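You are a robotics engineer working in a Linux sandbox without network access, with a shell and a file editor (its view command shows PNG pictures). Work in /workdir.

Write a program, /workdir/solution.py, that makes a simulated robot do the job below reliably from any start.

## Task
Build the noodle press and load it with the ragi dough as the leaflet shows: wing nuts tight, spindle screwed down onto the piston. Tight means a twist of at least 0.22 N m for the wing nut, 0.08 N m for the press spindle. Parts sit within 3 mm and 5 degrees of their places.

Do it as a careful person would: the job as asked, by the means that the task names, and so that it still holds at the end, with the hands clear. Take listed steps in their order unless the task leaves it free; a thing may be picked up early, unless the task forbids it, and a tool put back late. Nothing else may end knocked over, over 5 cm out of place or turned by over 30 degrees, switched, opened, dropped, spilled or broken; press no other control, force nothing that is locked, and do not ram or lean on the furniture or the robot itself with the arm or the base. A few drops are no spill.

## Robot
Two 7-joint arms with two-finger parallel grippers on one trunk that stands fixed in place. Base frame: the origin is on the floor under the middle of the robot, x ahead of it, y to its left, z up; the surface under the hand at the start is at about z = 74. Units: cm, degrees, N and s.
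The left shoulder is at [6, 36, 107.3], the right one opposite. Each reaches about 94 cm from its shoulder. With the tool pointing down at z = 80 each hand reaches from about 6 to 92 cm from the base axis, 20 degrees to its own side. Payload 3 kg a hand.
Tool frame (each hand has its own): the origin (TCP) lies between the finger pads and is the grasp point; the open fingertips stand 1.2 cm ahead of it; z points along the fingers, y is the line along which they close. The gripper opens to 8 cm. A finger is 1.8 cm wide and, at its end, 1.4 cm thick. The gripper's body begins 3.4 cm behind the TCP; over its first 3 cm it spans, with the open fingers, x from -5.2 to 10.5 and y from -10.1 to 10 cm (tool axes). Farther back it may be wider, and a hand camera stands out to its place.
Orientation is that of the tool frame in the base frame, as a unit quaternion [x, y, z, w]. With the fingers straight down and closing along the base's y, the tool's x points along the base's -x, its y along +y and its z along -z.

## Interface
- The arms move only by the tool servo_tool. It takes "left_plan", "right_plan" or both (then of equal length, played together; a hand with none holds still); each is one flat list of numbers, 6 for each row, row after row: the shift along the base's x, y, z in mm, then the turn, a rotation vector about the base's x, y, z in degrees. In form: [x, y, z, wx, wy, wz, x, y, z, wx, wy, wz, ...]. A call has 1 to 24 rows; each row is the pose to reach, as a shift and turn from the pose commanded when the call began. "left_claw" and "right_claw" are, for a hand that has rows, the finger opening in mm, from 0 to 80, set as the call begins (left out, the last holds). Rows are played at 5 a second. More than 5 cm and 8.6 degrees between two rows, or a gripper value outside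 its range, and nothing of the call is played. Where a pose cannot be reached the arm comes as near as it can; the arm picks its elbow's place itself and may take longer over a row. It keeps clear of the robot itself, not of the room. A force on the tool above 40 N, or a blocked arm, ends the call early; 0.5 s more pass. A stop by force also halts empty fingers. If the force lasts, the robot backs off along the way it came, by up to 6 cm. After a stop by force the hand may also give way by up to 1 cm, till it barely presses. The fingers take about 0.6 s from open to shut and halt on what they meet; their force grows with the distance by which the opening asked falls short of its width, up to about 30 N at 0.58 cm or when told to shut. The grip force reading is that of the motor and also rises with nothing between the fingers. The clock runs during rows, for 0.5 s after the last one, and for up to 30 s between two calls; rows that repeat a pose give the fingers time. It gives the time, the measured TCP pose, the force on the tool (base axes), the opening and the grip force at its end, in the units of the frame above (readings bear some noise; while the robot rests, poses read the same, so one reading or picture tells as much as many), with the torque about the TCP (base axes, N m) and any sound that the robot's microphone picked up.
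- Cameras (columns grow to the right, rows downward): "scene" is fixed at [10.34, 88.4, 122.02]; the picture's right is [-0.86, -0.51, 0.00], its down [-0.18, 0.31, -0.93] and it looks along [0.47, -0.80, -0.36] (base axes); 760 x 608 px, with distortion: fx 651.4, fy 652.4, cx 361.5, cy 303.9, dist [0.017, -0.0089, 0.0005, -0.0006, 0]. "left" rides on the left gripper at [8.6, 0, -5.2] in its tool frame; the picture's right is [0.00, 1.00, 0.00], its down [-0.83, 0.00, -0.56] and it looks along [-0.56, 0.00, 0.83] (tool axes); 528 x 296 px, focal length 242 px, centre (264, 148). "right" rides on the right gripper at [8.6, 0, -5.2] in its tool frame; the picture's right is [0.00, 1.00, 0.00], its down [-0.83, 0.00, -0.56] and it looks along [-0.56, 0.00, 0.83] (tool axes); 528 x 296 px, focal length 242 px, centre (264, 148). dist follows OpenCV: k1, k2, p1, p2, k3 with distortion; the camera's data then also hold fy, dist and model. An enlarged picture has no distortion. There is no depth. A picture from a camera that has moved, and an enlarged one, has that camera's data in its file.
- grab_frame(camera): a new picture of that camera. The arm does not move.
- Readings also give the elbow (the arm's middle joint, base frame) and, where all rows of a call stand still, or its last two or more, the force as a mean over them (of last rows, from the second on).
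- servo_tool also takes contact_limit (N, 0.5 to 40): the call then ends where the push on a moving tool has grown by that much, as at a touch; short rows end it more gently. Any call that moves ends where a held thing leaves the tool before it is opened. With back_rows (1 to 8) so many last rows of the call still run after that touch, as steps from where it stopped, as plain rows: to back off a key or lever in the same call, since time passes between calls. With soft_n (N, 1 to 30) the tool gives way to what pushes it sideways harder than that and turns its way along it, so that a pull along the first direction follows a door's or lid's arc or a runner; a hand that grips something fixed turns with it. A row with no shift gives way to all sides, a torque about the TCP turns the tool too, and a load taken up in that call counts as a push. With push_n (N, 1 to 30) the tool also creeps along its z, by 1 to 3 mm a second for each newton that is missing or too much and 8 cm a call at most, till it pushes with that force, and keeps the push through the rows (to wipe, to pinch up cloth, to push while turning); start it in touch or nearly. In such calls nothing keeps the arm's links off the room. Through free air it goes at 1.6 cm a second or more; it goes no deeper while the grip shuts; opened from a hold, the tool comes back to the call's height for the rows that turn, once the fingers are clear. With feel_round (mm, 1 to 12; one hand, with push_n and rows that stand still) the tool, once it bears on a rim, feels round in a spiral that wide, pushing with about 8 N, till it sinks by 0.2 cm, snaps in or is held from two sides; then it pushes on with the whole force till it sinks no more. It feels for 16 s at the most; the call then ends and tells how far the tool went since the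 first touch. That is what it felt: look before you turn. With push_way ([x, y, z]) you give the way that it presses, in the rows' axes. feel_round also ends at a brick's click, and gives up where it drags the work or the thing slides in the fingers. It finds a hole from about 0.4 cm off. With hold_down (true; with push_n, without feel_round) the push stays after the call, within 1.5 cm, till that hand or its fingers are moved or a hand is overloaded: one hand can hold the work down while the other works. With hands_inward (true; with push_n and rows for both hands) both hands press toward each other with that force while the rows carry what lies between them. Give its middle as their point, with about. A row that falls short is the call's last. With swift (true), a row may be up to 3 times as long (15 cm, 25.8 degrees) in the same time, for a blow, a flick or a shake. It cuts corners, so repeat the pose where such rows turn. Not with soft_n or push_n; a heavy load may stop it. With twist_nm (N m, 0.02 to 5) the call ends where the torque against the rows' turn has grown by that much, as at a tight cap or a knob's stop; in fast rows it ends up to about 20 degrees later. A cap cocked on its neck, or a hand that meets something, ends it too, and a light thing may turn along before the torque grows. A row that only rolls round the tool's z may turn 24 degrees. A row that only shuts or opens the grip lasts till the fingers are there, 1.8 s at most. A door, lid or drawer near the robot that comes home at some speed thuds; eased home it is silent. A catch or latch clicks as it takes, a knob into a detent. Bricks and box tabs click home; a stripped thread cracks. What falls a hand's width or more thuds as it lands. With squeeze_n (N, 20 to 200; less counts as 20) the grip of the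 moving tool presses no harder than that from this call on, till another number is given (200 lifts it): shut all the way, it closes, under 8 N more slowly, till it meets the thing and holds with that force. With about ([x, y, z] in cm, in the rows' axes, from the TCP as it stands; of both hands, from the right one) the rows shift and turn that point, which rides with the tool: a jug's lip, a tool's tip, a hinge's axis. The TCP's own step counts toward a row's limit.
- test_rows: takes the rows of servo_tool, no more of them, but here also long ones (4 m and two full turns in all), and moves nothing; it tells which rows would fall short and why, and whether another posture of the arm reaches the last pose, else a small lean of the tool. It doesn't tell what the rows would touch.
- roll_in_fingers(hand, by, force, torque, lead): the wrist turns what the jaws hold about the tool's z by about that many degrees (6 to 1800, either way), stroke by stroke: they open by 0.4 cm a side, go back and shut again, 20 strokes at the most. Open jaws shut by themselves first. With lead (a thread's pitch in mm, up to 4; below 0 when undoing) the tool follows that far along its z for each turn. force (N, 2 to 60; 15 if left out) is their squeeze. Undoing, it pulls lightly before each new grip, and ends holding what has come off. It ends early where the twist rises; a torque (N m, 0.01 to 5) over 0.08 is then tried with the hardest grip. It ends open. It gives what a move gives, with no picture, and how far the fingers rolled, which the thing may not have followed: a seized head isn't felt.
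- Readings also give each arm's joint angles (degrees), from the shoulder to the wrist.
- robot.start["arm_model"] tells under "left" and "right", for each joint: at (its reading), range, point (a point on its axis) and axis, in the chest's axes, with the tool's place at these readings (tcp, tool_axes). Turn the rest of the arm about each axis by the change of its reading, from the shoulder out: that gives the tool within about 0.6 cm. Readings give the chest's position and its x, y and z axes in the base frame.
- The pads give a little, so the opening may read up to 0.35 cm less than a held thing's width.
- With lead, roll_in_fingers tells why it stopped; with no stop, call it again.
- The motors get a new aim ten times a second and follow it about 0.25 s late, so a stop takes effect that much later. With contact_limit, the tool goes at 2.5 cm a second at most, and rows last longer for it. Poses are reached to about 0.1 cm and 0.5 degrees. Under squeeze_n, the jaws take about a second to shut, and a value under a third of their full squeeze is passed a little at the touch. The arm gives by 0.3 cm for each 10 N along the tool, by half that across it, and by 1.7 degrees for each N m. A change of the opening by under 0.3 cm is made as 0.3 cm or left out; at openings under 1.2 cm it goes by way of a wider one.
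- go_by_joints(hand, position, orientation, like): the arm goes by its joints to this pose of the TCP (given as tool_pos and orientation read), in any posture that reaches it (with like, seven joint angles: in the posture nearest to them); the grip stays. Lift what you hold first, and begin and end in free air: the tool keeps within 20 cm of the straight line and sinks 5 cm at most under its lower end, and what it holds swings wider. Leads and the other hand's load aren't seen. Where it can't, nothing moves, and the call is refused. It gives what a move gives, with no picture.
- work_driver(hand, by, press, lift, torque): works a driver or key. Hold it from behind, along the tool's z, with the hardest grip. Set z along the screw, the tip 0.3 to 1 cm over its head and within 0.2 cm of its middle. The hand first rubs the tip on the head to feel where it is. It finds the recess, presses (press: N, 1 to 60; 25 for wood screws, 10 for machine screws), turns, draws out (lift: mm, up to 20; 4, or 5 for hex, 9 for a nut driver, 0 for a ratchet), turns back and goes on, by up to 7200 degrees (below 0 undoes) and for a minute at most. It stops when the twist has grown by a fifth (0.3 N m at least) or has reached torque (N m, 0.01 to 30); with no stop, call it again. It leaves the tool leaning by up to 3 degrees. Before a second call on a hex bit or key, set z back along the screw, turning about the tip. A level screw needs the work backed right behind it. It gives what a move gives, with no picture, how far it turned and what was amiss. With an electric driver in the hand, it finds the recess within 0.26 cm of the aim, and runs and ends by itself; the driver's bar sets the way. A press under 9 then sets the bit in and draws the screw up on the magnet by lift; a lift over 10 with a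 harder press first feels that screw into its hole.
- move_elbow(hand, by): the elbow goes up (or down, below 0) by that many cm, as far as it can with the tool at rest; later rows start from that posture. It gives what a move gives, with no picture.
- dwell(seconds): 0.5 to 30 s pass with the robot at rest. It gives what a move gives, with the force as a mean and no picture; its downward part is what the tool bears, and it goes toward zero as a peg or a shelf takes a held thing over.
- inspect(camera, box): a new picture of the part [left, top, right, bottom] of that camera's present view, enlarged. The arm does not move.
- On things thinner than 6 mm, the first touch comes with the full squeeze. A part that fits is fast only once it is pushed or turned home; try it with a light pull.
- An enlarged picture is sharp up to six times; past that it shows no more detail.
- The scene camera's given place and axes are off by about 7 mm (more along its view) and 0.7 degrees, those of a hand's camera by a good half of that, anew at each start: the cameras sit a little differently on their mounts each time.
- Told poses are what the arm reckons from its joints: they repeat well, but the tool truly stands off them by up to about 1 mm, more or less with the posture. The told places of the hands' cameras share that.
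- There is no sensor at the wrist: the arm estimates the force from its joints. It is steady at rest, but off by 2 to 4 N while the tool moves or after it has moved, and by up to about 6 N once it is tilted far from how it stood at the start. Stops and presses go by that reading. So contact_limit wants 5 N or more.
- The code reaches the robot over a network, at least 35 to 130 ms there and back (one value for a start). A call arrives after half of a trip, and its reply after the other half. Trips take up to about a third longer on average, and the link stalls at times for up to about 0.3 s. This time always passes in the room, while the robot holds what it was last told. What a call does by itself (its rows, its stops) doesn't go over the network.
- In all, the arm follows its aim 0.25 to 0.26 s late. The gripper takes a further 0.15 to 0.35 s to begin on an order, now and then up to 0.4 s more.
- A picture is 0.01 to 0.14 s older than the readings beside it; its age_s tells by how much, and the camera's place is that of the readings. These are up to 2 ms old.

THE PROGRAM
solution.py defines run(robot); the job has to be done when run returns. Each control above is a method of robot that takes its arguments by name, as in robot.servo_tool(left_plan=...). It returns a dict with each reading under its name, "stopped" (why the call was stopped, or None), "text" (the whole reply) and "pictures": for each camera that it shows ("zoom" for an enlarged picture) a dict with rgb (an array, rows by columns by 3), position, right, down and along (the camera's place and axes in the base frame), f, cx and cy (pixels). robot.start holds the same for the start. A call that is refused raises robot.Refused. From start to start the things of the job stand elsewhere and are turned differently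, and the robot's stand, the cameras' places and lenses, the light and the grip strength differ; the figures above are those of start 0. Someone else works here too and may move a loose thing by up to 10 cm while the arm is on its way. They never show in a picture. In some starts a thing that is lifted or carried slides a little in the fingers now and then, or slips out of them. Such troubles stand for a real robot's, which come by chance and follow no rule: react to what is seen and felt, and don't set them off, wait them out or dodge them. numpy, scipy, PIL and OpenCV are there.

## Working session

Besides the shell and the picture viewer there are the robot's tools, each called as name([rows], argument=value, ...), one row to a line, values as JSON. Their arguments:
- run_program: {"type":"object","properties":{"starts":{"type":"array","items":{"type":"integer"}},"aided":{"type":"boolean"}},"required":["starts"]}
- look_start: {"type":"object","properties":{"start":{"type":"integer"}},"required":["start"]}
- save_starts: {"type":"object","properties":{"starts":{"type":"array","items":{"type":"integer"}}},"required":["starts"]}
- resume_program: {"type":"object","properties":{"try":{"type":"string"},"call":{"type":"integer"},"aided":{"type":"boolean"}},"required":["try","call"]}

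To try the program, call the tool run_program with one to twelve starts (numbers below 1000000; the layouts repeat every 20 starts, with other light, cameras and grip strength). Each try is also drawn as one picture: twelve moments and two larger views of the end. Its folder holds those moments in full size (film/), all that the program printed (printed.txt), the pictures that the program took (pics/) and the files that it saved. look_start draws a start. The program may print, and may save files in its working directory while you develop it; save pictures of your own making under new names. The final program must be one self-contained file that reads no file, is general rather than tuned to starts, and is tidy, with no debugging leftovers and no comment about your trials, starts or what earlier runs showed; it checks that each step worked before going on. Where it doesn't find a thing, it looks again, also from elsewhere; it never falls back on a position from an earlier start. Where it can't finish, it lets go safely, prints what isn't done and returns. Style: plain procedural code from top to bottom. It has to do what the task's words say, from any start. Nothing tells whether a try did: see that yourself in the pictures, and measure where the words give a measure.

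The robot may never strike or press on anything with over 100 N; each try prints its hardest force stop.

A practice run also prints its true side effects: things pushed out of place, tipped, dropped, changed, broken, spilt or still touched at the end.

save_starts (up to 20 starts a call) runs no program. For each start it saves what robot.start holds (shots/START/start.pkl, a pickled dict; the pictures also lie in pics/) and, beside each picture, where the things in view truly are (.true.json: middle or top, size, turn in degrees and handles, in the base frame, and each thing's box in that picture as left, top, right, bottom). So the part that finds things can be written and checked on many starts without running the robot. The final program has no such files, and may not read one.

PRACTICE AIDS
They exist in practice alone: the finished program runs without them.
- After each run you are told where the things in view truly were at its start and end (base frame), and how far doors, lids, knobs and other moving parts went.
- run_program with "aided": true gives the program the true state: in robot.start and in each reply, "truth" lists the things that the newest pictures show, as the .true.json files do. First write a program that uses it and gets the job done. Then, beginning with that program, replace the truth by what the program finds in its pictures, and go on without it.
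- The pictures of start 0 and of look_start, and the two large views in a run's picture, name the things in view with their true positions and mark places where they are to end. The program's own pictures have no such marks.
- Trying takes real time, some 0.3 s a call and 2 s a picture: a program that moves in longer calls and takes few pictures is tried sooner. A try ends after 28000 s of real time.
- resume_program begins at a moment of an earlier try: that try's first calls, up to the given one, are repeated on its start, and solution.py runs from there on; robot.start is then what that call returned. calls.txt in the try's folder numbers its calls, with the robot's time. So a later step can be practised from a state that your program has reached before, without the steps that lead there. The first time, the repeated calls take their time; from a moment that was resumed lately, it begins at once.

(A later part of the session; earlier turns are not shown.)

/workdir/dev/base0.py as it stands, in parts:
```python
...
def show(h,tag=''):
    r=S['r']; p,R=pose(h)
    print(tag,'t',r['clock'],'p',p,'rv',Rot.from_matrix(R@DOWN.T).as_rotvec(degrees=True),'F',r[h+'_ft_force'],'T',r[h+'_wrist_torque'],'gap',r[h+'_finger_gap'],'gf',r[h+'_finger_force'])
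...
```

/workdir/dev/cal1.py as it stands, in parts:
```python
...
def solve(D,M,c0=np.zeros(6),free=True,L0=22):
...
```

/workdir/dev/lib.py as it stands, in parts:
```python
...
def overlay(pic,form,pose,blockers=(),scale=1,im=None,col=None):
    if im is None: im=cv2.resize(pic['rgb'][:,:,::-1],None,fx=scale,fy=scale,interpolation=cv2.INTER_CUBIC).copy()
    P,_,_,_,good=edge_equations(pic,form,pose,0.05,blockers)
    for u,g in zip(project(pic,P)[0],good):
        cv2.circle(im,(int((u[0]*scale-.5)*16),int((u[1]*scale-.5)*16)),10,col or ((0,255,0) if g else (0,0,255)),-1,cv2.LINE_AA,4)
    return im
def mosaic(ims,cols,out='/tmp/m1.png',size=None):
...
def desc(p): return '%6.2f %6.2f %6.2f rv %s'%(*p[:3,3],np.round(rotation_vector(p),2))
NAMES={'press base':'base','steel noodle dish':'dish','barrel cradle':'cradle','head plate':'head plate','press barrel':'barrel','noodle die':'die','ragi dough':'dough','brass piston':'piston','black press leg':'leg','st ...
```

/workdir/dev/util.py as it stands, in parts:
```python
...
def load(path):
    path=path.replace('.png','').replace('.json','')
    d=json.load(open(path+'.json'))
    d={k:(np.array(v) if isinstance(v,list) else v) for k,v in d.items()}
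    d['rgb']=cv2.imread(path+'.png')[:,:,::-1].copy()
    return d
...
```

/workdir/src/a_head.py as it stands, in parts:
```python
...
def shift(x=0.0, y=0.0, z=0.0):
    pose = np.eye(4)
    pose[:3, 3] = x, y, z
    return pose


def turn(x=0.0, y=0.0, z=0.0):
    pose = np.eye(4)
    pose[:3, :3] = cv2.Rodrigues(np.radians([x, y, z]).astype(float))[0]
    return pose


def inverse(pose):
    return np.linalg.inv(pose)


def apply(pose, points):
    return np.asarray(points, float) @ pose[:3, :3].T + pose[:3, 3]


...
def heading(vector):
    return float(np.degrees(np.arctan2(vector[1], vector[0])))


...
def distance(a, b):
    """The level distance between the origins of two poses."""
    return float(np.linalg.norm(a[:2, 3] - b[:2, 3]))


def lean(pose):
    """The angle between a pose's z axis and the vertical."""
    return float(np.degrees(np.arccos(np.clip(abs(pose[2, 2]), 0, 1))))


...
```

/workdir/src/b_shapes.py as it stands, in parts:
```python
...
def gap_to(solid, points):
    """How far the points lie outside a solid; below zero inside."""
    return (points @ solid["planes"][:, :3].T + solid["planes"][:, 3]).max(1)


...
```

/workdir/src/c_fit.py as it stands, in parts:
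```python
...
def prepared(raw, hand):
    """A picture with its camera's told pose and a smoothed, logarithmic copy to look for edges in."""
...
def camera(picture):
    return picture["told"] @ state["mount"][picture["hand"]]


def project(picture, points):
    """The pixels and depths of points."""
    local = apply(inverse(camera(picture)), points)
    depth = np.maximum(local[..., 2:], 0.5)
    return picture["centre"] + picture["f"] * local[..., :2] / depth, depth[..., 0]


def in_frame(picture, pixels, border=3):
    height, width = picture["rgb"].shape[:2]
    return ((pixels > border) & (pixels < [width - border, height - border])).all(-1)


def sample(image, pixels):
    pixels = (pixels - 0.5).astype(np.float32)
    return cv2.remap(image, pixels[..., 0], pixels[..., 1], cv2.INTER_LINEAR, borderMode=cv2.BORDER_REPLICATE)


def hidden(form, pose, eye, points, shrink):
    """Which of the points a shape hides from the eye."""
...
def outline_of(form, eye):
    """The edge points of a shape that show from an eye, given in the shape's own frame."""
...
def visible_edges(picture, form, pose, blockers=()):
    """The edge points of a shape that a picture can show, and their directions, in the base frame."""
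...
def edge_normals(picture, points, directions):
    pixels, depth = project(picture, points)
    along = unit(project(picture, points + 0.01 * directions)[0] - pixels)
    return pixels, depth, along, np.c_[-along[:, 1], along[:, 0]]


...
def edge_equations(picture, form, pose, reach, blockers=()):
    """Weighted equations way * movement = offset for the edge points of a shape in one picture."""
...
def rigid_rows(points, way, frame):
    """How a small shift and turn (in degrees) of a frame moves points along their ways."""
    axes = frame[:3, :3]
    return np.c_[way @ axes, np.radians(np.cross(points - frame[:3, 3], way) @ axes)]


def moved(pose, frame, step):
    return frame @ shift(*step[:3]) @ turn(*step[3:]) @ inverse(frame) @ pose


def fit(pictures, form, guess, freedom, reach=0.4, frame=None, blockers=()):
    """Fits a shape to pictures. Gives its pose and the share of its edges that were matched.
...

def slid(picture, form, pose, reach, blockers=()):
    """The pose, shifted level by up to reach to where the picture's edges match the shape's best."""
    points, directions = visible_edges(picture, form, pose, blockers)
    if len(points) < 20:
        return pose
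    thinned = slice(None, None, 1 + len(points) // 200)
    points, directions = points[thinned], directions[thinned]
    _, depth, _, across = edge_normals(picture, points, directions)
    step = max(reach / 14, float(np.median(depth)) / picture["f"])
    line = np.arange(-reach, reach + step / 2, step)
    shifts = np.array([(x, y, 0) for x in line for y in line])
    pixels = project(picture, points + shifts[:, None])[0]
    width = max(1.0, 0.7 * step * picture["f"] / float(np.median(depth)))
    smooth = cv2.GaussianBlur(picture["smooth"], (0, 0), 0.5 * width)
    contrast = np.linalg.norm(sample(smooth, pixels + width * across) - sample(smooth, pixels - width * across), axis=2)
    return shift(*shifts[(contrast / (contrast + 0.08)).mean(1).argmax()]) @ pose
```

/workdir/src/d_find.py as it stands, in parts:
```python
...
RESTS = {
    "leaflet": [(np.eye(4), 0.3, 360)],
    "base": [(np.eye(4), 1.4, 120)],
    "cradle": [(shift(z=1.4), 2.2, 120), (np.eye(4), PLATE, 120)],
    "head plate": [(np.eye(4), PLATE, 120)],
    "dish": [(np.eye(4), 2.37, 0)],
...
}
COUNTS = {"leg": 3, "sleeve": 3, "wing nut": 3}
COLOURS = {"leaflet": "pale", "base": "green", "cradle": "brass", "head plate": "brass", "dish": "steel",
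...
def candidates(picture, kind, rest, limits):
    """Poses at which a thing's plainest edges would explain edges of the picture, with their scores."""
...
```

```bash
cd /workdir && python - <<'EOF'
s=open('src/c_fit.py').read()
i=s.index('def slid(')
s=s[:i]+'''def best_shift(pictures, form, pose, shifts, step):
    """Tries a shape at these shifts of a pose. Gives the contrast across its edges at the best, and that pose."""
    contrast, count = np.zeros(len(shifts)), np.zeros(len(shifts))
    for picture in pictures:
        edges = outline_of(form, apply(inverse(pose), camera(picture)[:3, 3]))
        edges = edges[::1 + len(edges) // 200]
        points = apply(pose, edges[:, :3])
        _, depth, _, across = edge_normals(picture, points, edges[:, 3:6] @ pose[:3, :3].T)
        pixels = project(picture, points + shifts[:, None])[0]
        width = max(1.0, 0.7 * step * picture["f"] / float(np.median(depth)))
        smooth = cv2.GaussianBlur(picture["smooth"], (0, 0), 0.5 * width)
        change = np.linalg.norm(sample(smooth, pixels + width * across) - sample(smooth, pixels - width * across), axis=2)
        shown = in_frame(picture, pixels)
        contrast += (shown * change / (change + 0.1)).sum(1)
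        count += shown.sum(1)
    score = contrast / (count + 0.2 * count.max() + 1)
    return float(score.max()), shift(*shifts[score.argmax()]) @ pose


def slid(pictures, form, pose, reach):
    """The pose, shifted level by up to reach to where the pictures' edges match the shape's best."""
    line = np.linspace(-reach, reach, 25)
    return best_shift(pictures, form, pose, np.array([(x, y, 0) for x in line for y in line]), reach / 12)[1]


def calibrate(hand, pictures, base):
    """Finds how a hand's camera sits on its mount, from pictures of the press base. Gives the base's pose."""
    count = 12 + 3 * len(pictures)
    prior = np.diag(1 / np.square([0.5, 0.5, 0.5, 0.4, 0.4, 0.4, 2, 2, 0.1, 0.05, 0.05, 10] + [0.04] * (count - 12)))
    total, frame = np.zeros(count), shift(*base[:3, 3])
    for reach in (1.0, 1.0, 0.6, 0.6, 0.3, 0.3, 0.15, 0.08, 0.05):
        normal, pull = prior.copy(), -prior @ total
        for i, picture in enumerate(pictures):
            own = slice(12 + 3 * i, 15 + 3 * i)
            pose = shift(*total[own]) @ moved(base, frame, total[6:12])
            points, way, offset, weight, _ = edge_equations(picture, SHAPES["base"], pose, reach)
            rows = np.zeros((len(points), count))
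            rows[:, :6] = -rigid_rows(points, way, camera(picture))
            rows[:, 6:12] = rigid_rows(points, way, frame)
            rows[:, own] = way
            normal += rows.T @ (rows * weight[:, None])
            pull += rows.T @ (offset * weight)
        total += np.linalg.solve(normal, pull)
        state["mount"][hand] = shift(*total[:3]) @ turn(*total[3:6])
    return moved(base, frame, total[6:12])


'''
open('src/c_fit.py','w').write(s)
s=open('src/d_find.py').read()
s+='''def showing(pictures, kind, pose):
    """The pictures in which a thing at this pose would show."""
    if kind == "leaflet":
        return [p for p in pictures if len(visible_edges(p, SHAPES[kind], pose)[0]) > 15]
    return [p for p in pictures if in_frame(p, project(p, apply(pose, SHAPES[kind]["middle"]))[0])]


def solids_of(things):
    return [(SHAPES[thing["kind"]], thing["pose"]) for thing in things]


def refined(pictures, kind, pose, others, reach=0.5):
    """Fits a thing that rests on the table. Gives its pose and the share of its edges that were matched."""
    form, blockers = SHAPES[kind], solids_of(others)
    if kind == "leaflet":
        return fit(pictures, form, pose, [2, 2, 0.1, 0.1, 5, 5], 2 * reach, pose, blockers)
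    frame = shift(*apply(pose, form["middle"])) @ turn(z=heading(pose[:3, 2]))
    if kind == "wing nut" and lean(pose) > 45:
        return fit(pictures, form, pose, [1, 1, 0.1, 8, 1, 15], reach, frame, blockers)
    if kind == "spindle":
        blockers.append((SHAPES["block"], pose))
    rise = 0.3 if kind in ("dough", "spindle") else 0.1
    return fit(pictures, form, pose, [1, 1, rise, 0.2, 0.2, 15], reach, frame, blockers)


def completed(pictures, kind, pose):
    """Adds what the plainest edges leave open: where the leaflet ends and where the base's rods stand."""
    if kind == "leaflet":
        return best_shift(pictures, SHAPES[kind], pose, np.arange(-30, 30, 0.4)[:, None] * pose[:3, 1], 0.6)[1]
    if kind == "base":
        turned = [best_shift(pictures, SHAPES[kind], pose @ turn(z=yaw), np.zeros((1, 3)), 0.3)
                  for yaw in range(-60, 60, 4)]
        return max(turned, key=lambda item: item[0])[1]
    return pose


def overlaps(kind, pose, others):
    """Whether a thing at this pose would stand in the place of another one."""
    points = apply(pose, np.vstack([SHAPES[kind]["edges"][::5, :3], SHAPES[kind]["middle"]]))
    for form, other in solids_of(others):
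        local = apply(inverse(other), points)
        if np.linalg.norm(local - form["middle"], axis=1).min() < form["radius"]:
            if min(gap_to(solid, local).min() for solid in form["solids"]) < -0.25:
                return True
    return False


def find(pictures, kind, others, limits=WORK_AREA, rests=None):
    """Everything in the pictures that could be of this kind, as (share of matched edges, pose), the best first."""
    seen = sorted(((score, number, pose) for number, rest in enumerate(rests or RESTS[kind]) for picture in pictures
                   for score, pose in candidates(picture, kind, rest, limits)), key=lambda item: -item[0])
    tried, results = [], []
    for _, number, pose in seen:
        if len(tried) >= 6 + 4 * COUNTS.get(kind, 1):
            break
        if any(number == n and distance(pose, p) < 1.0 for n, p in tried) or overlaps(kind, pose, others):
            continue
        views = showing(pictures, kind, pose)
        middle = apply(pose, [SHAPES[kind]["middle"]])
        if all(any(hidden(form, other, camera(p)[:3, 3], middle, 0)[0] for form, other in solids_of(others)) for p in views):
            continue
        tried.append((number, pose))
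        pose = completed(views, kind, pose)
        pose, share = refined(showing(pictures, kind, pose), kind, pose, others)
        if not overlaps(kind, pose, others):
            results.append((share, pose))
    distinct = []
    for share, pose in sorted(results, key=lambda item: -item[0]):
        if not overlaps(kind, pose, [{"kind": kind, "pose": other} for _, other in distinct]):
            distinct.append((share, pose))
    return distinct


'''
s=s.replace('COUNTS = {','WORK_AREA = (15, 100, -55, 85)\nCOUNTS = {')
open('src/d_find.py','w').write(s)
EOF
cat > dev/t5.py <<'EOF'
exec(open('dev/lib.py').read())
for s in map(int,sys.argv[1:]):
    D=pickle.load(open(f'runs/008_start{s}/D.pkl','rb'))
    P=[prepared(d[1],d[0]) for d in D]
    T=json.load(open(f'shots/{s}/pics/000_scene.true.json'))['things']
    print('== start',s); t=time.time()
    state['mount']={h:np.eye(4) for h in HANDS}
    b=find(P,'base',[])[0][1]
    b=calibrate('right',[p for p in showing(P,'base',b) if p['hand']=='right'],b)
    b2=calibrate('left',[p for p in showing(P,'base',b) if p['hand']=='left'],b)
    # align left to right for this offline test
    d=(b[:3,3]-b2[:3,3])
    for p in P:
        if p['hand']=='left': p['told']=shift(*d)@p['told']
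    known=[]
    for kind,rests in RESTS.items():
        R=find(P,kind,known,rests=rests[:1]); o=''
        for sh,p in R[:COUNTS.get(kind,1)+1]:
            d=min([np.hypot(*(np.array(x['centre'][:2])-apply(p,SHAPES[kind]['middle'])[:2])) for x in T if NAMES[x['name']]==kind]+[99])
            o+=' | %.2f%s'%(sh,'*' if d<1 else '+' if d<3.5 else ' ')
        if kind=='leaflet': o+=desc(R[0][1])
        print('%s:'%kind,o,end='; ')
        for sh,p in R[:COUNTS.get(kind,1)]:
            known.append({'kind':kind,'pose':p})
            ex={'cradle':'pad','dough':'saucer','spindle':'block'}.get(kind)
            if ex: known.append({'kind':ex,'pose':shift(p[0,3],p[1,3],74)})
    print('%.0fs'%(time.time()-t))
    ims=[]
    for pic in P:
        im=None
        for k in known: im=overlay(pic,SHAPES[k['kind']],k['pose'],solids_of([x for x in known if x is not k]),im=im)
        ims.append(im[::-1,::-1].copy())
    mosaic([ims[i] for i in [8,9,2,3,7,10,1,4,6,11,0,5]],4,f'/tmp/f{s}.png',(480,270))
EOF
export OMP_NUM_THREADS=1; (python dev/t5.py 0 1 2 3 4 > /tmp/a.txt 2>&1 &  python dev/t5.py 5 6 8 9 10 > /tmp/b.txt 2>&1; wait); cat /tmp/a.txt /tmp/b.txt
```

```text
== start 0
leaflet:  | 0.96  | 0.96  85.03  -2.98  74.06 rv [ 0.31 -5.86  3.24]; base:  | 0.82*; cradle:  | 0.61*; head plate:  | 0.86*; dish:  | 0.83* | 0.32 ; spindle:  | 0.51  | 0.22 ; barrel:  | 0.76*; dough:  | 0.86* | 0.16 ; piston:  | 0.87*; die:  | 0.82* | 0.43 ; leg:  | 1.00* | 0.96* | 0.96* | 0.45 ; sleeve:  | 0.94* | 0.85* | 0.52* | 0.20 ; wing nut:  | 0.73  | 0.72* | 0.57* | 0.40 ; 30s
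== start 1
leaflet:  | 1.00  | 1.00  81.57   3.79  74.09 rv [ 0.04 -4.53  2.93]; base:  | 0.77*; cradle:  | 0.84+; head plate:  | 0.84*; dish:  | 0.87* | 0.38 ; spindle:  | 0.59  | 0.09 ; barrel:  | 0.79*; dough:  | 0.87* | 0.40 ; piston:  | 0.91*; die:  | 0.90* | 0.33 ; leg:  | 0.99* | 0.98* | 0.97* | 0.37 ; sleeve:  | 0.87* | 0.72* | 0.66* | 0.29 ; wing nut:  | 0.76  | 0.74* | 0.67* | 0.31 ; 31s
== start 2
leaflet:  | 0.76  | 0.76  68.29  17.23  74.03 rv [ 0.42 -4.77 -1.34]; base:  | 0.73*; cradle:  | 0.64* | 0.26 ; head plate:  | 0.95*; dish:  | 0.89* | 0.36 ; spindle:  | 0.90  | 0.31 ; barrel:  | 0.66*; dough:  | 0.77* | 0.23 ; piston:  | 0.75*; die:  | 0.85* | 0.41 ; leg:  | 0.97* | 0.95* | 0.86* | 0.34 ; sleeve:  | 0.71* | 0.68* | 0.54* | 0.36 ; wing nut:  | 0.56* | 0.55  | 0.48* | 0.32+; 26s
== start 3
leaflet:  | 1.00  | 1.00  69.91  16.97  74.40 rv [-0.34 -4.49 -7.46]; base:  | 0.56*; cradle:  | 0.89*; head plate:  | 0.92*; dish:  | 0.95* | 0.28 ; spindle:  | 0.62  | 0.11 ; barrel:  | 0.76*; dough:  | 0.75* | 0.23 ; piston:  | 0.74*; die:  | 0.81* | 0.50 ; leg:  | 0.97* | 0.97* | 0.74* | 0.27+; sleeve:  | 0.94* | 0.83* | 0.66* | 0.56+; wing nut:  | 0.88* | 0.75  | 0.68* | 0.39 ; 28s
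== start 4
leaflet:  | 0.83  | 0.83  70.19  19.94  73.98 rv [-0.15 -4.65 -2.74]; base:  | 0.23+; cradle:  | 0.74* | 0.42 ; head plate:  | 0.98+; dish:  | 0.68* | 0.36 ; spindle:  | 0.75  | 0.32 ; barrel:  | 0.67*; dough:  | 0.47* | 0.29 ; piston:  | 0.93*; die:  | 0.79* | 0.34 ; leg:  | 0.92* | 0.91* | 0.81* | 0.39 ; sleeve:  | 0.84* | 0.57* | 0.55* | 0.48 ; wing nut:  | 0.62  | 0.49* | 0.45* | 0.38 ; 27s
== start 5
Traceback (most recent call last):
  File "/workdir/dev/t5.py", line 8, in <module>
    b=find(P,'base',[])[0][1]
      ~~~~~~~~~~~~~~~~~^^^
IndexError: list index out of range
```

View /tmp/f4.png

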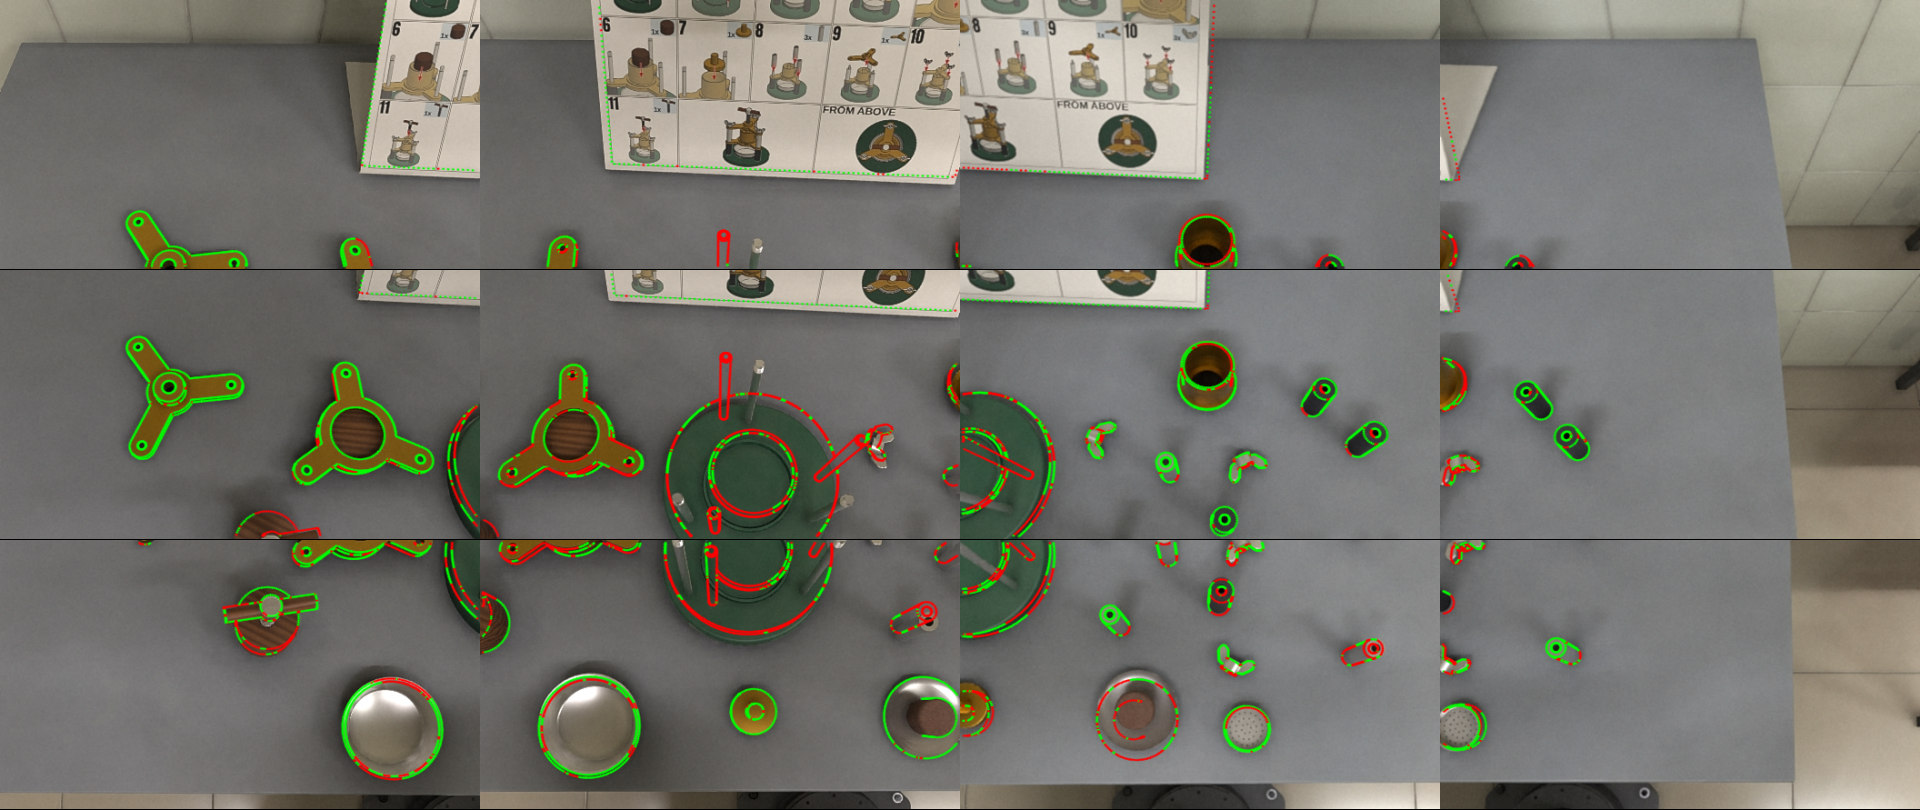

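```bash
cd /workdir && python - <<'EOF'
s=open('src/c_fit.py').read()
i=s.index('def calibrate(')
s=s[:i]+'''def calibrate(hand, sightings):
    """Finds how a hand's camera sits on its mount, from (picture, fitted pose) pairs of the press base.

    Each picture may be off by a small shift of its own, as the arm's posture errs. Gives the base's pose.
    """
    count = 12 + 3 * len(sightings)
    prior = np.diag(1 / np.square([0.5, 0.5, 0.5, 0.4, 0.4, 0.4, 2, 2, 0.1, 0.05, 0.05, 10] + [0.04] * (count - 12)))
    first = sightings[0][1]
    frame = shift(first[0, 3], first[1, 3], state["table"])
    guess = frame @ turn(z=heading(first[:3, 0]))
    matches = [edge_equations(picture, SHAPES["base"], pose, 0.05) for picture, pose in sightings]
    total = np.zeros(count)
    for _ in range(4):
        mount = shift(*total[:3]) @ turn(*total[3:6])
        normal, pull = prior.copy(), -prior @ total
        for i, ((picture, pose), (points, way, offset, weight, _)) in enumerate(zip(sightings, matches)):
            own = slice(12 + 3 * i, 15 + 3 * i)
            base = shift(*total[own]) @ moved(guess, frame, total[6:12])
            expected = apply(camera(picture) @ inverse(picture["told"] @ mount) @ base @ inverse(pose), points)
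            rows = np.zeros((len(points), count))
            rows[:, :6] = -rigid_rows(points, way, camera(picture))
            rows[:, 6:12] = rigid_rows(points, way, frame)
            rows[:, own] = way
            normal += rows.T @ (rows * weight[:, None])
            pull += rows.T @ ((offset - (way * (expected - points)).sum(1)) * weight)
        total += np.linalg.solve(normal, pull)
    state["mount"][hand] = shift(*total[:3]) @ turn(*total[3:6])
    return moved(guess, frame, total[6:12])


'''
open('src/c_fit.py','w').write(s)
EOF
cat > dev/t6.py <<'EOF'
exec(open('dev/lib.py').read())
for f in ('runs/007_start7/D.pkl','runs/007_start11/D.pkl'):
    D=pickle.load(open(f,'rb'))
    print([(d[0],d[1][0],round(d[3]['f'])) for d in D])
EOF
python dev/t6.py; cat dev/e3.py | head -50
```

```text
[('base', 'r', 370), ('disc', 'r', 578), ('rod0', 'r', 1452), ('rod120', 'r', 1452), ('rod240', 'r', 1452), ('base', 'r', 394), ('disc', 'r', 583), ('rod0', 'r', 1452), ('rod120', 'r', 1452), ('rod240', 'r', 1432), ('base', 'r', 370), ('disc', 'r', 587), ('rod0', 'r', 1452), ('rod120', 'r', 1452), ('rod240', 'r', 1432), ('base', 'r', 369), ('disc', 'r', 587), ('rod0', 'r', 1452), ('rod120', 'r', 1452), ('rod240', 'r', 1432), ('base', 'r', 365), ('disc', 'r', 581), ('rod0', 'r', 1452), ('rod120', 'r', 1452), ('rod240', 'r', 1452), ('base', 'r', 468), ('disc', 'r', 676), ('rod0', 'r', 1432), ('rod120', 'r', 1432), ('rod240', 'r', 1432), ('finger', 'r', 906), ('finger', 'r', 906), ('finger', 'r', 906), ('finger', 'r', 906), ('finger', 'r', 900), ('base', 'l', 370), ('disc', 'l', 578), ('rod0', 'l', 1452), ('rod120', 'l', 1432), ('rod240', 'l', 1452), ('base', 'l', 394), ('disc', 'l', 586), ('rod0', 'l', 1452), ('rod120', 'l', 1452), ('rod240', 'l', 1452), ('base', 'l', 371),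 ('disc', 'l', 587), ('rod0', 'l', 1452), ('rod120', 'l', 1432), ('rod240', 'l', 1452), ('base', 'l', 343), ('disc', 'l', 564), ('rod0', 'l', 1432), ('rod120', 'l', 1452), ('rod240', 'l', 1452), ('base', 'l', 321), ('disc', 'l', 521), ('rod0', 'l', 1432), ('rod120', 'l', 1432), ('rod240', 'l', 1452), ('base', 'l', 468), ('disc', 'l', 679), ('rod0', 'l', 1452), ('rod120', 'l', 1452), ('rod240', 'l', 1452), ('finger', 'l', 906), ('finger', 'l', 906), ('finger', 'l', 906), ('finger', 'l', 906), ('finger', 'l', 900)]
[('base', 'r', 370), ('disc', 'r', 578), ('rod0', 'r', 1452), ('rod120', 'r', 1432), ('rod240', 'r', 1432), ('base', 'r', 394), ('disc', 'r', 582), ('rod0', 'r', 1452), ('rod120', 'r', 1432), ('rod240', 'r', 1452), ('base', 'r', 351), ('disc', 'r', 555), ('rod0', 'r', 1432), ('rod120', 'r', 1432), ('rod240', 'r', 1452), ('base', 'r', 351), ('disc', 'r', 555), ('rod0', 'r', 1432), ('rod120', 'r', 1432), ('rod240', 'r', 1452), ('base', 'r', 349), ('disc', 'r', 555), ('rod0', 'r', 1452), ('rod120', 'r', 1432), ('rod240', 'r', 1452), ('base', 'r', 468), ('disc', 'r', 676), ('rod0', 'r', 1432), ('rod120', 'r', 1452), ('rod240', 'r', 1432), ('finger', 'r', 906), ('finger', 'r', 906), ('finger', 'r', 906), ('finger', 'r', 906), ('finger', 'r', 900), ('base', 'l', 369), ('disc', 'l', 575), ('rod0', 'l', 1432), ('rod120', 'l', 1452), ('rod240', 'l', 1432), ('base', 'l', 396), ('disc', 'l', 586), ('rod0', 'l', 1432), ('rod120', 'l', 1452), ('rod240', 'l', 1452), ('base', 'l', 371), ('disc', 'l', 587), ('rod0', 'l', 1452), ('rod120', 'l', 1432), ('rod240', 'l', 1452), ('base', 'l', 345), ('disc', 'l', 568), ('rod0', 'l', 1432), ('rod120', 'l', 1452), ('rod240', 'l', 1452), ('base', 'l', 320), ('disc', 'l', 519), ('rod0', 'l', 1452), ('rod120', 'l', 1452), ('rod240', 'l', 1452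), ('base', 'l', 468), ('disc', 'l', 676), ('rod0', 'l', 1452), ('rod120', 'l', 1432), ('rod240', 'l', 1432), ('finger', 'l', 906), ('finger', 'l', 906), ('finger', 'l', 906), ('finger', 'l', 906), ('finger', 'l', 900)]
def look(h,P,yaw,dist,size,tilt=0,name='',minz=93):
    R=ori(yaw,tilt); P=np.array(P,float)
    al=R@[-.5629,0,.8265]
    p=P-al*dist-R@[8.6,0,-5.2]
    if p[2]<minz:
        dist+=(minz-p[2])/-al[2]; p=P-al*dist-R@[8.6,0,-5.2]
    goto(h,p,R,hold=1,claw=80)
    snap(h,P,size,name)
def snap(h,P,size,name):
    pic=zoom(h,P,size)
    S['D'].append((name,h,np.array(P),pic,dict((k,v) for k,v in S['r'].items() if k.startswith(h))))
def run(robot):
    init(robot); S['D']=[]
    T=robot.start['truth']
    g=lambda n,i=0:np.array([t for t in T if t['name']==n][i]['centre'])
    b=g('press base')
    for h,o,sg in (('right','left',1),('left','right',-1)):
        goto(o,[45,45*sg,105],ori(0))
        for yaw,tilt,dist in ((0,0,30),(70,-15,32),(-40,10,30),(30,33,28),(100,5,26),(0,-15,38)):
            look(h,[b[0],b[1],84],yaw*sg,dist,24,tilt,'base')
            snap(h,[b[0],b[1],75.5],19,'disc')
            for a in (0,120,240):
                snap(h,[b[0]+7.2*np.cos(np.radians(a)),b[1]+7.2*np.sin(np.radians(a)),89.4],3,'rod%d'%a)
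        goto(h,[45,-30*sg,105],ori(0,35),hold=2)
        for c in (80,40,0):
            rel(h,[0,0,0],claw=c,hold=5)
            p,R=pose(h)
            for s in ((1,-1) if c else (0,)):
                snap(h,p+R@[0,s*(c/20+.7),0],3,'finger')
    pickle.dump(S['D'],open('D.pkl','wb'))
```

```bash
cd /workdir && cat > dev/t6.py <<'EOF'
exec(open('dev/lib.py').read())
ims=[]
for f,b in (('runs/007_start7/D.pkl',shift(65.6,15.7,74)),('runs/007_start11/D.pkl',None)):
    D=[d for d in pickle.load(open(f,'rb')) if d[0]!='finger']
    if b is None: b=shift(*D[0][2][:2],74)
    for i in range(0,len(D),5):
        P=[prepared(d[3],d[1]) for d in D[i:i+5]]
        t=time.time()
        g=slid(P[:1],SHAPES['base'],b,1.2)
        p,q=fit(P[:1],SHAPES['base'],g,[1,1,1,.5,.5,5],.6)
        p2,q2=fit(P,SHAPES['base'],p,[1,1,1,.5,.5,5],.15)
        print(D[i][1],desc(p),'%.2f'%q,'|',desc(p2),'%.2f'%q2,'%.1fs'%(time.time()-t))
        if i in(5,25) and len(ims)<8: ims+=[overlay(x,SHAPES['base'],p2,scale=2) for x in (P[1],P[3])]
mosaic(ims[:4],2,size=(1000,560))
EOF
OMP_NUM_THREADS=1 python dev/t6.py
```

```text
right  65.54  16.32  74.31 rv [ 0.31  0.07 -0.89] 0.82 |  65.52  16.34  74.22 rv [ 0.19  0.19 -0.9 ] 0.82 0.5s
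right  65.00  15.91  74.19 rv [ 0.07  0.21 -0.71] 0.76 |  65.00  15.94  74.17 rv [ 0.15  0.18 -0.62] 0.76 0.5s
right  65.87  16.17  74.24 rv [ 0.18  0.15 -0.78] 0.87 |  65.87  16.18  74.23 rv [ 0.21  0.19 -0.76] 0.84 0.5s
right  65.84  16.18  74.24 rv [ 0.19  0.19 -0.74] 0.87 |  65.86  16.18  74.24 rv [ 0.2   0.19 -0.78] 0.86 0.5s
right  65.78  16.22  74.23 rv [ 0.19  0.21 -0.68] 0.87 |  65.81  16.23  74.23 rv [ 0.23  0.22 -0.77] 0.86 0.5s
right  65.46  16.33  74.12 rv [ 0.17 -0.08 -0.77] 0.79 |  65.43  16.27  74.14 rv [ 0.07  0.11 -0.72] 0.77 0.5s
left  65.91  15.55  73.52 rv [ 0.25 -0.08 -0.89] 0.84 |  65.92  15.51  73.50 rv [ 0.23 -0.07 -0.81] 0.85 0.5s
left  65.54  15.45  73.82 rv [-0.17 -0.15 -0.4 ] 0.76 |  65.61  15.16  73.58 rv [-0.26 -0.26 -0.76] 0.79 0.5s
left  65.89  15.70  73.47 rv [ 0.2   0.11 -1.  ] 0.89 |  65.91  15.69  73.41 rv [ 0.16  0.22 -0.84] 0.88 0.6s
left  65.40  15.45  73.44 rv [ 0.05  0.2  -0.83] 0.88 |  65.45  15.57  73.36 rv [ 0.12  0.13 -0.89] 0.85 0.5s
left  65.32  15.49  73.55 rv [-0.19 -0.02 -0.88] 0.88 |  65.34  15.51  73.49 rv [-0.07 -0.17 -0.81] 0.88 0.6s
left  66.08  15.54  73.52 rv [ 0.25 -0.11 -0.93] 0.83 |  66.08  15.54  73.59 rv [ 0.26 -0.14 -0.78] 0.78 0.6s
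right  63.18  24.98  74.15 rv [ 0.01 -0.49 -0.59] 0.84 |  63.19  25.01  74.13 rv [-0.04 -0.61 -0.64] 0.83 0.5s
right  63.02  25.12  74.14 rv [ 0.58 -0.12 -0.53] 0.74 |  63.03  25.14  74.13 rv [ 0.78 -0.17 -0.43] 0.75 0.5s
right  63.20  24.99  74.11 rv [-0.11 -0.44 -0.56] 0.88 |  63.22  24.99  74.11 rv [-0.14 -0.43 -0.52] 0.86 0.5s
right  63.19  24.97  74.15 rv [-0.1  -0.45 -0.64] 0.89 |  63.21  24.97  74.12 rv [-0.14 -0.43 -0.5 ] 0.86 0.5s
right  63.19  24.96  74.15 rv [-0.1  -0.47 -0.61] 0.89 |  63.21  24.97  74.12 rv [-0.13 -0.46 -0.51] 0.87 0.5s
right  63.23  24.95  74.06 rv [-0.02 -0.35 -0.35] 0.82 |  63.23  24.94  74.11 rv [-0.04 -0.59 -0.41] 0.78 0.5s
left  62.83  24.23  73.94 rv [-0.29 -0.11 -0.45] 0.84 |  62.86  24.23  73.89 rv [-0.35 -0.12 -0.44] 0.85 0.6s
left  62.26  24.77  74.04 rv [-0.39  0.08 -0.48] 0.81 |  62.29  24.65  73.94 rv [-0.62  0.01 -0.52] 0.77 0.5s
left  63.30  24.34  73.99 rv [-0.23 -0.25 -0.37] 0.90 |  63.28  24.34  73.93 rv [-0.26 -0.17 -0.37] 0.88 0.5s
left  62.38  24.36  74.06 rv [-0.43  0.36 -0.19] 0.86 |  62.41  24.37  74.02 rv [-0.55  0.23 -0.24] 0.88 0.5s
left  62.24  25.13  74.03 rv [-0.25  0.39 -0.51] 0.86 |  62.25  25.12  73.97 rv [-0.17  0.37 -0.44] 0.87 0.5s
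left  62.91  24.16  73.86 rv [-0.21 -0.16 -0.32] 0.83 |  62.97  24.16  73.86 rv [-0.25 -0.18 -0.49] 0.80 0.5s
```

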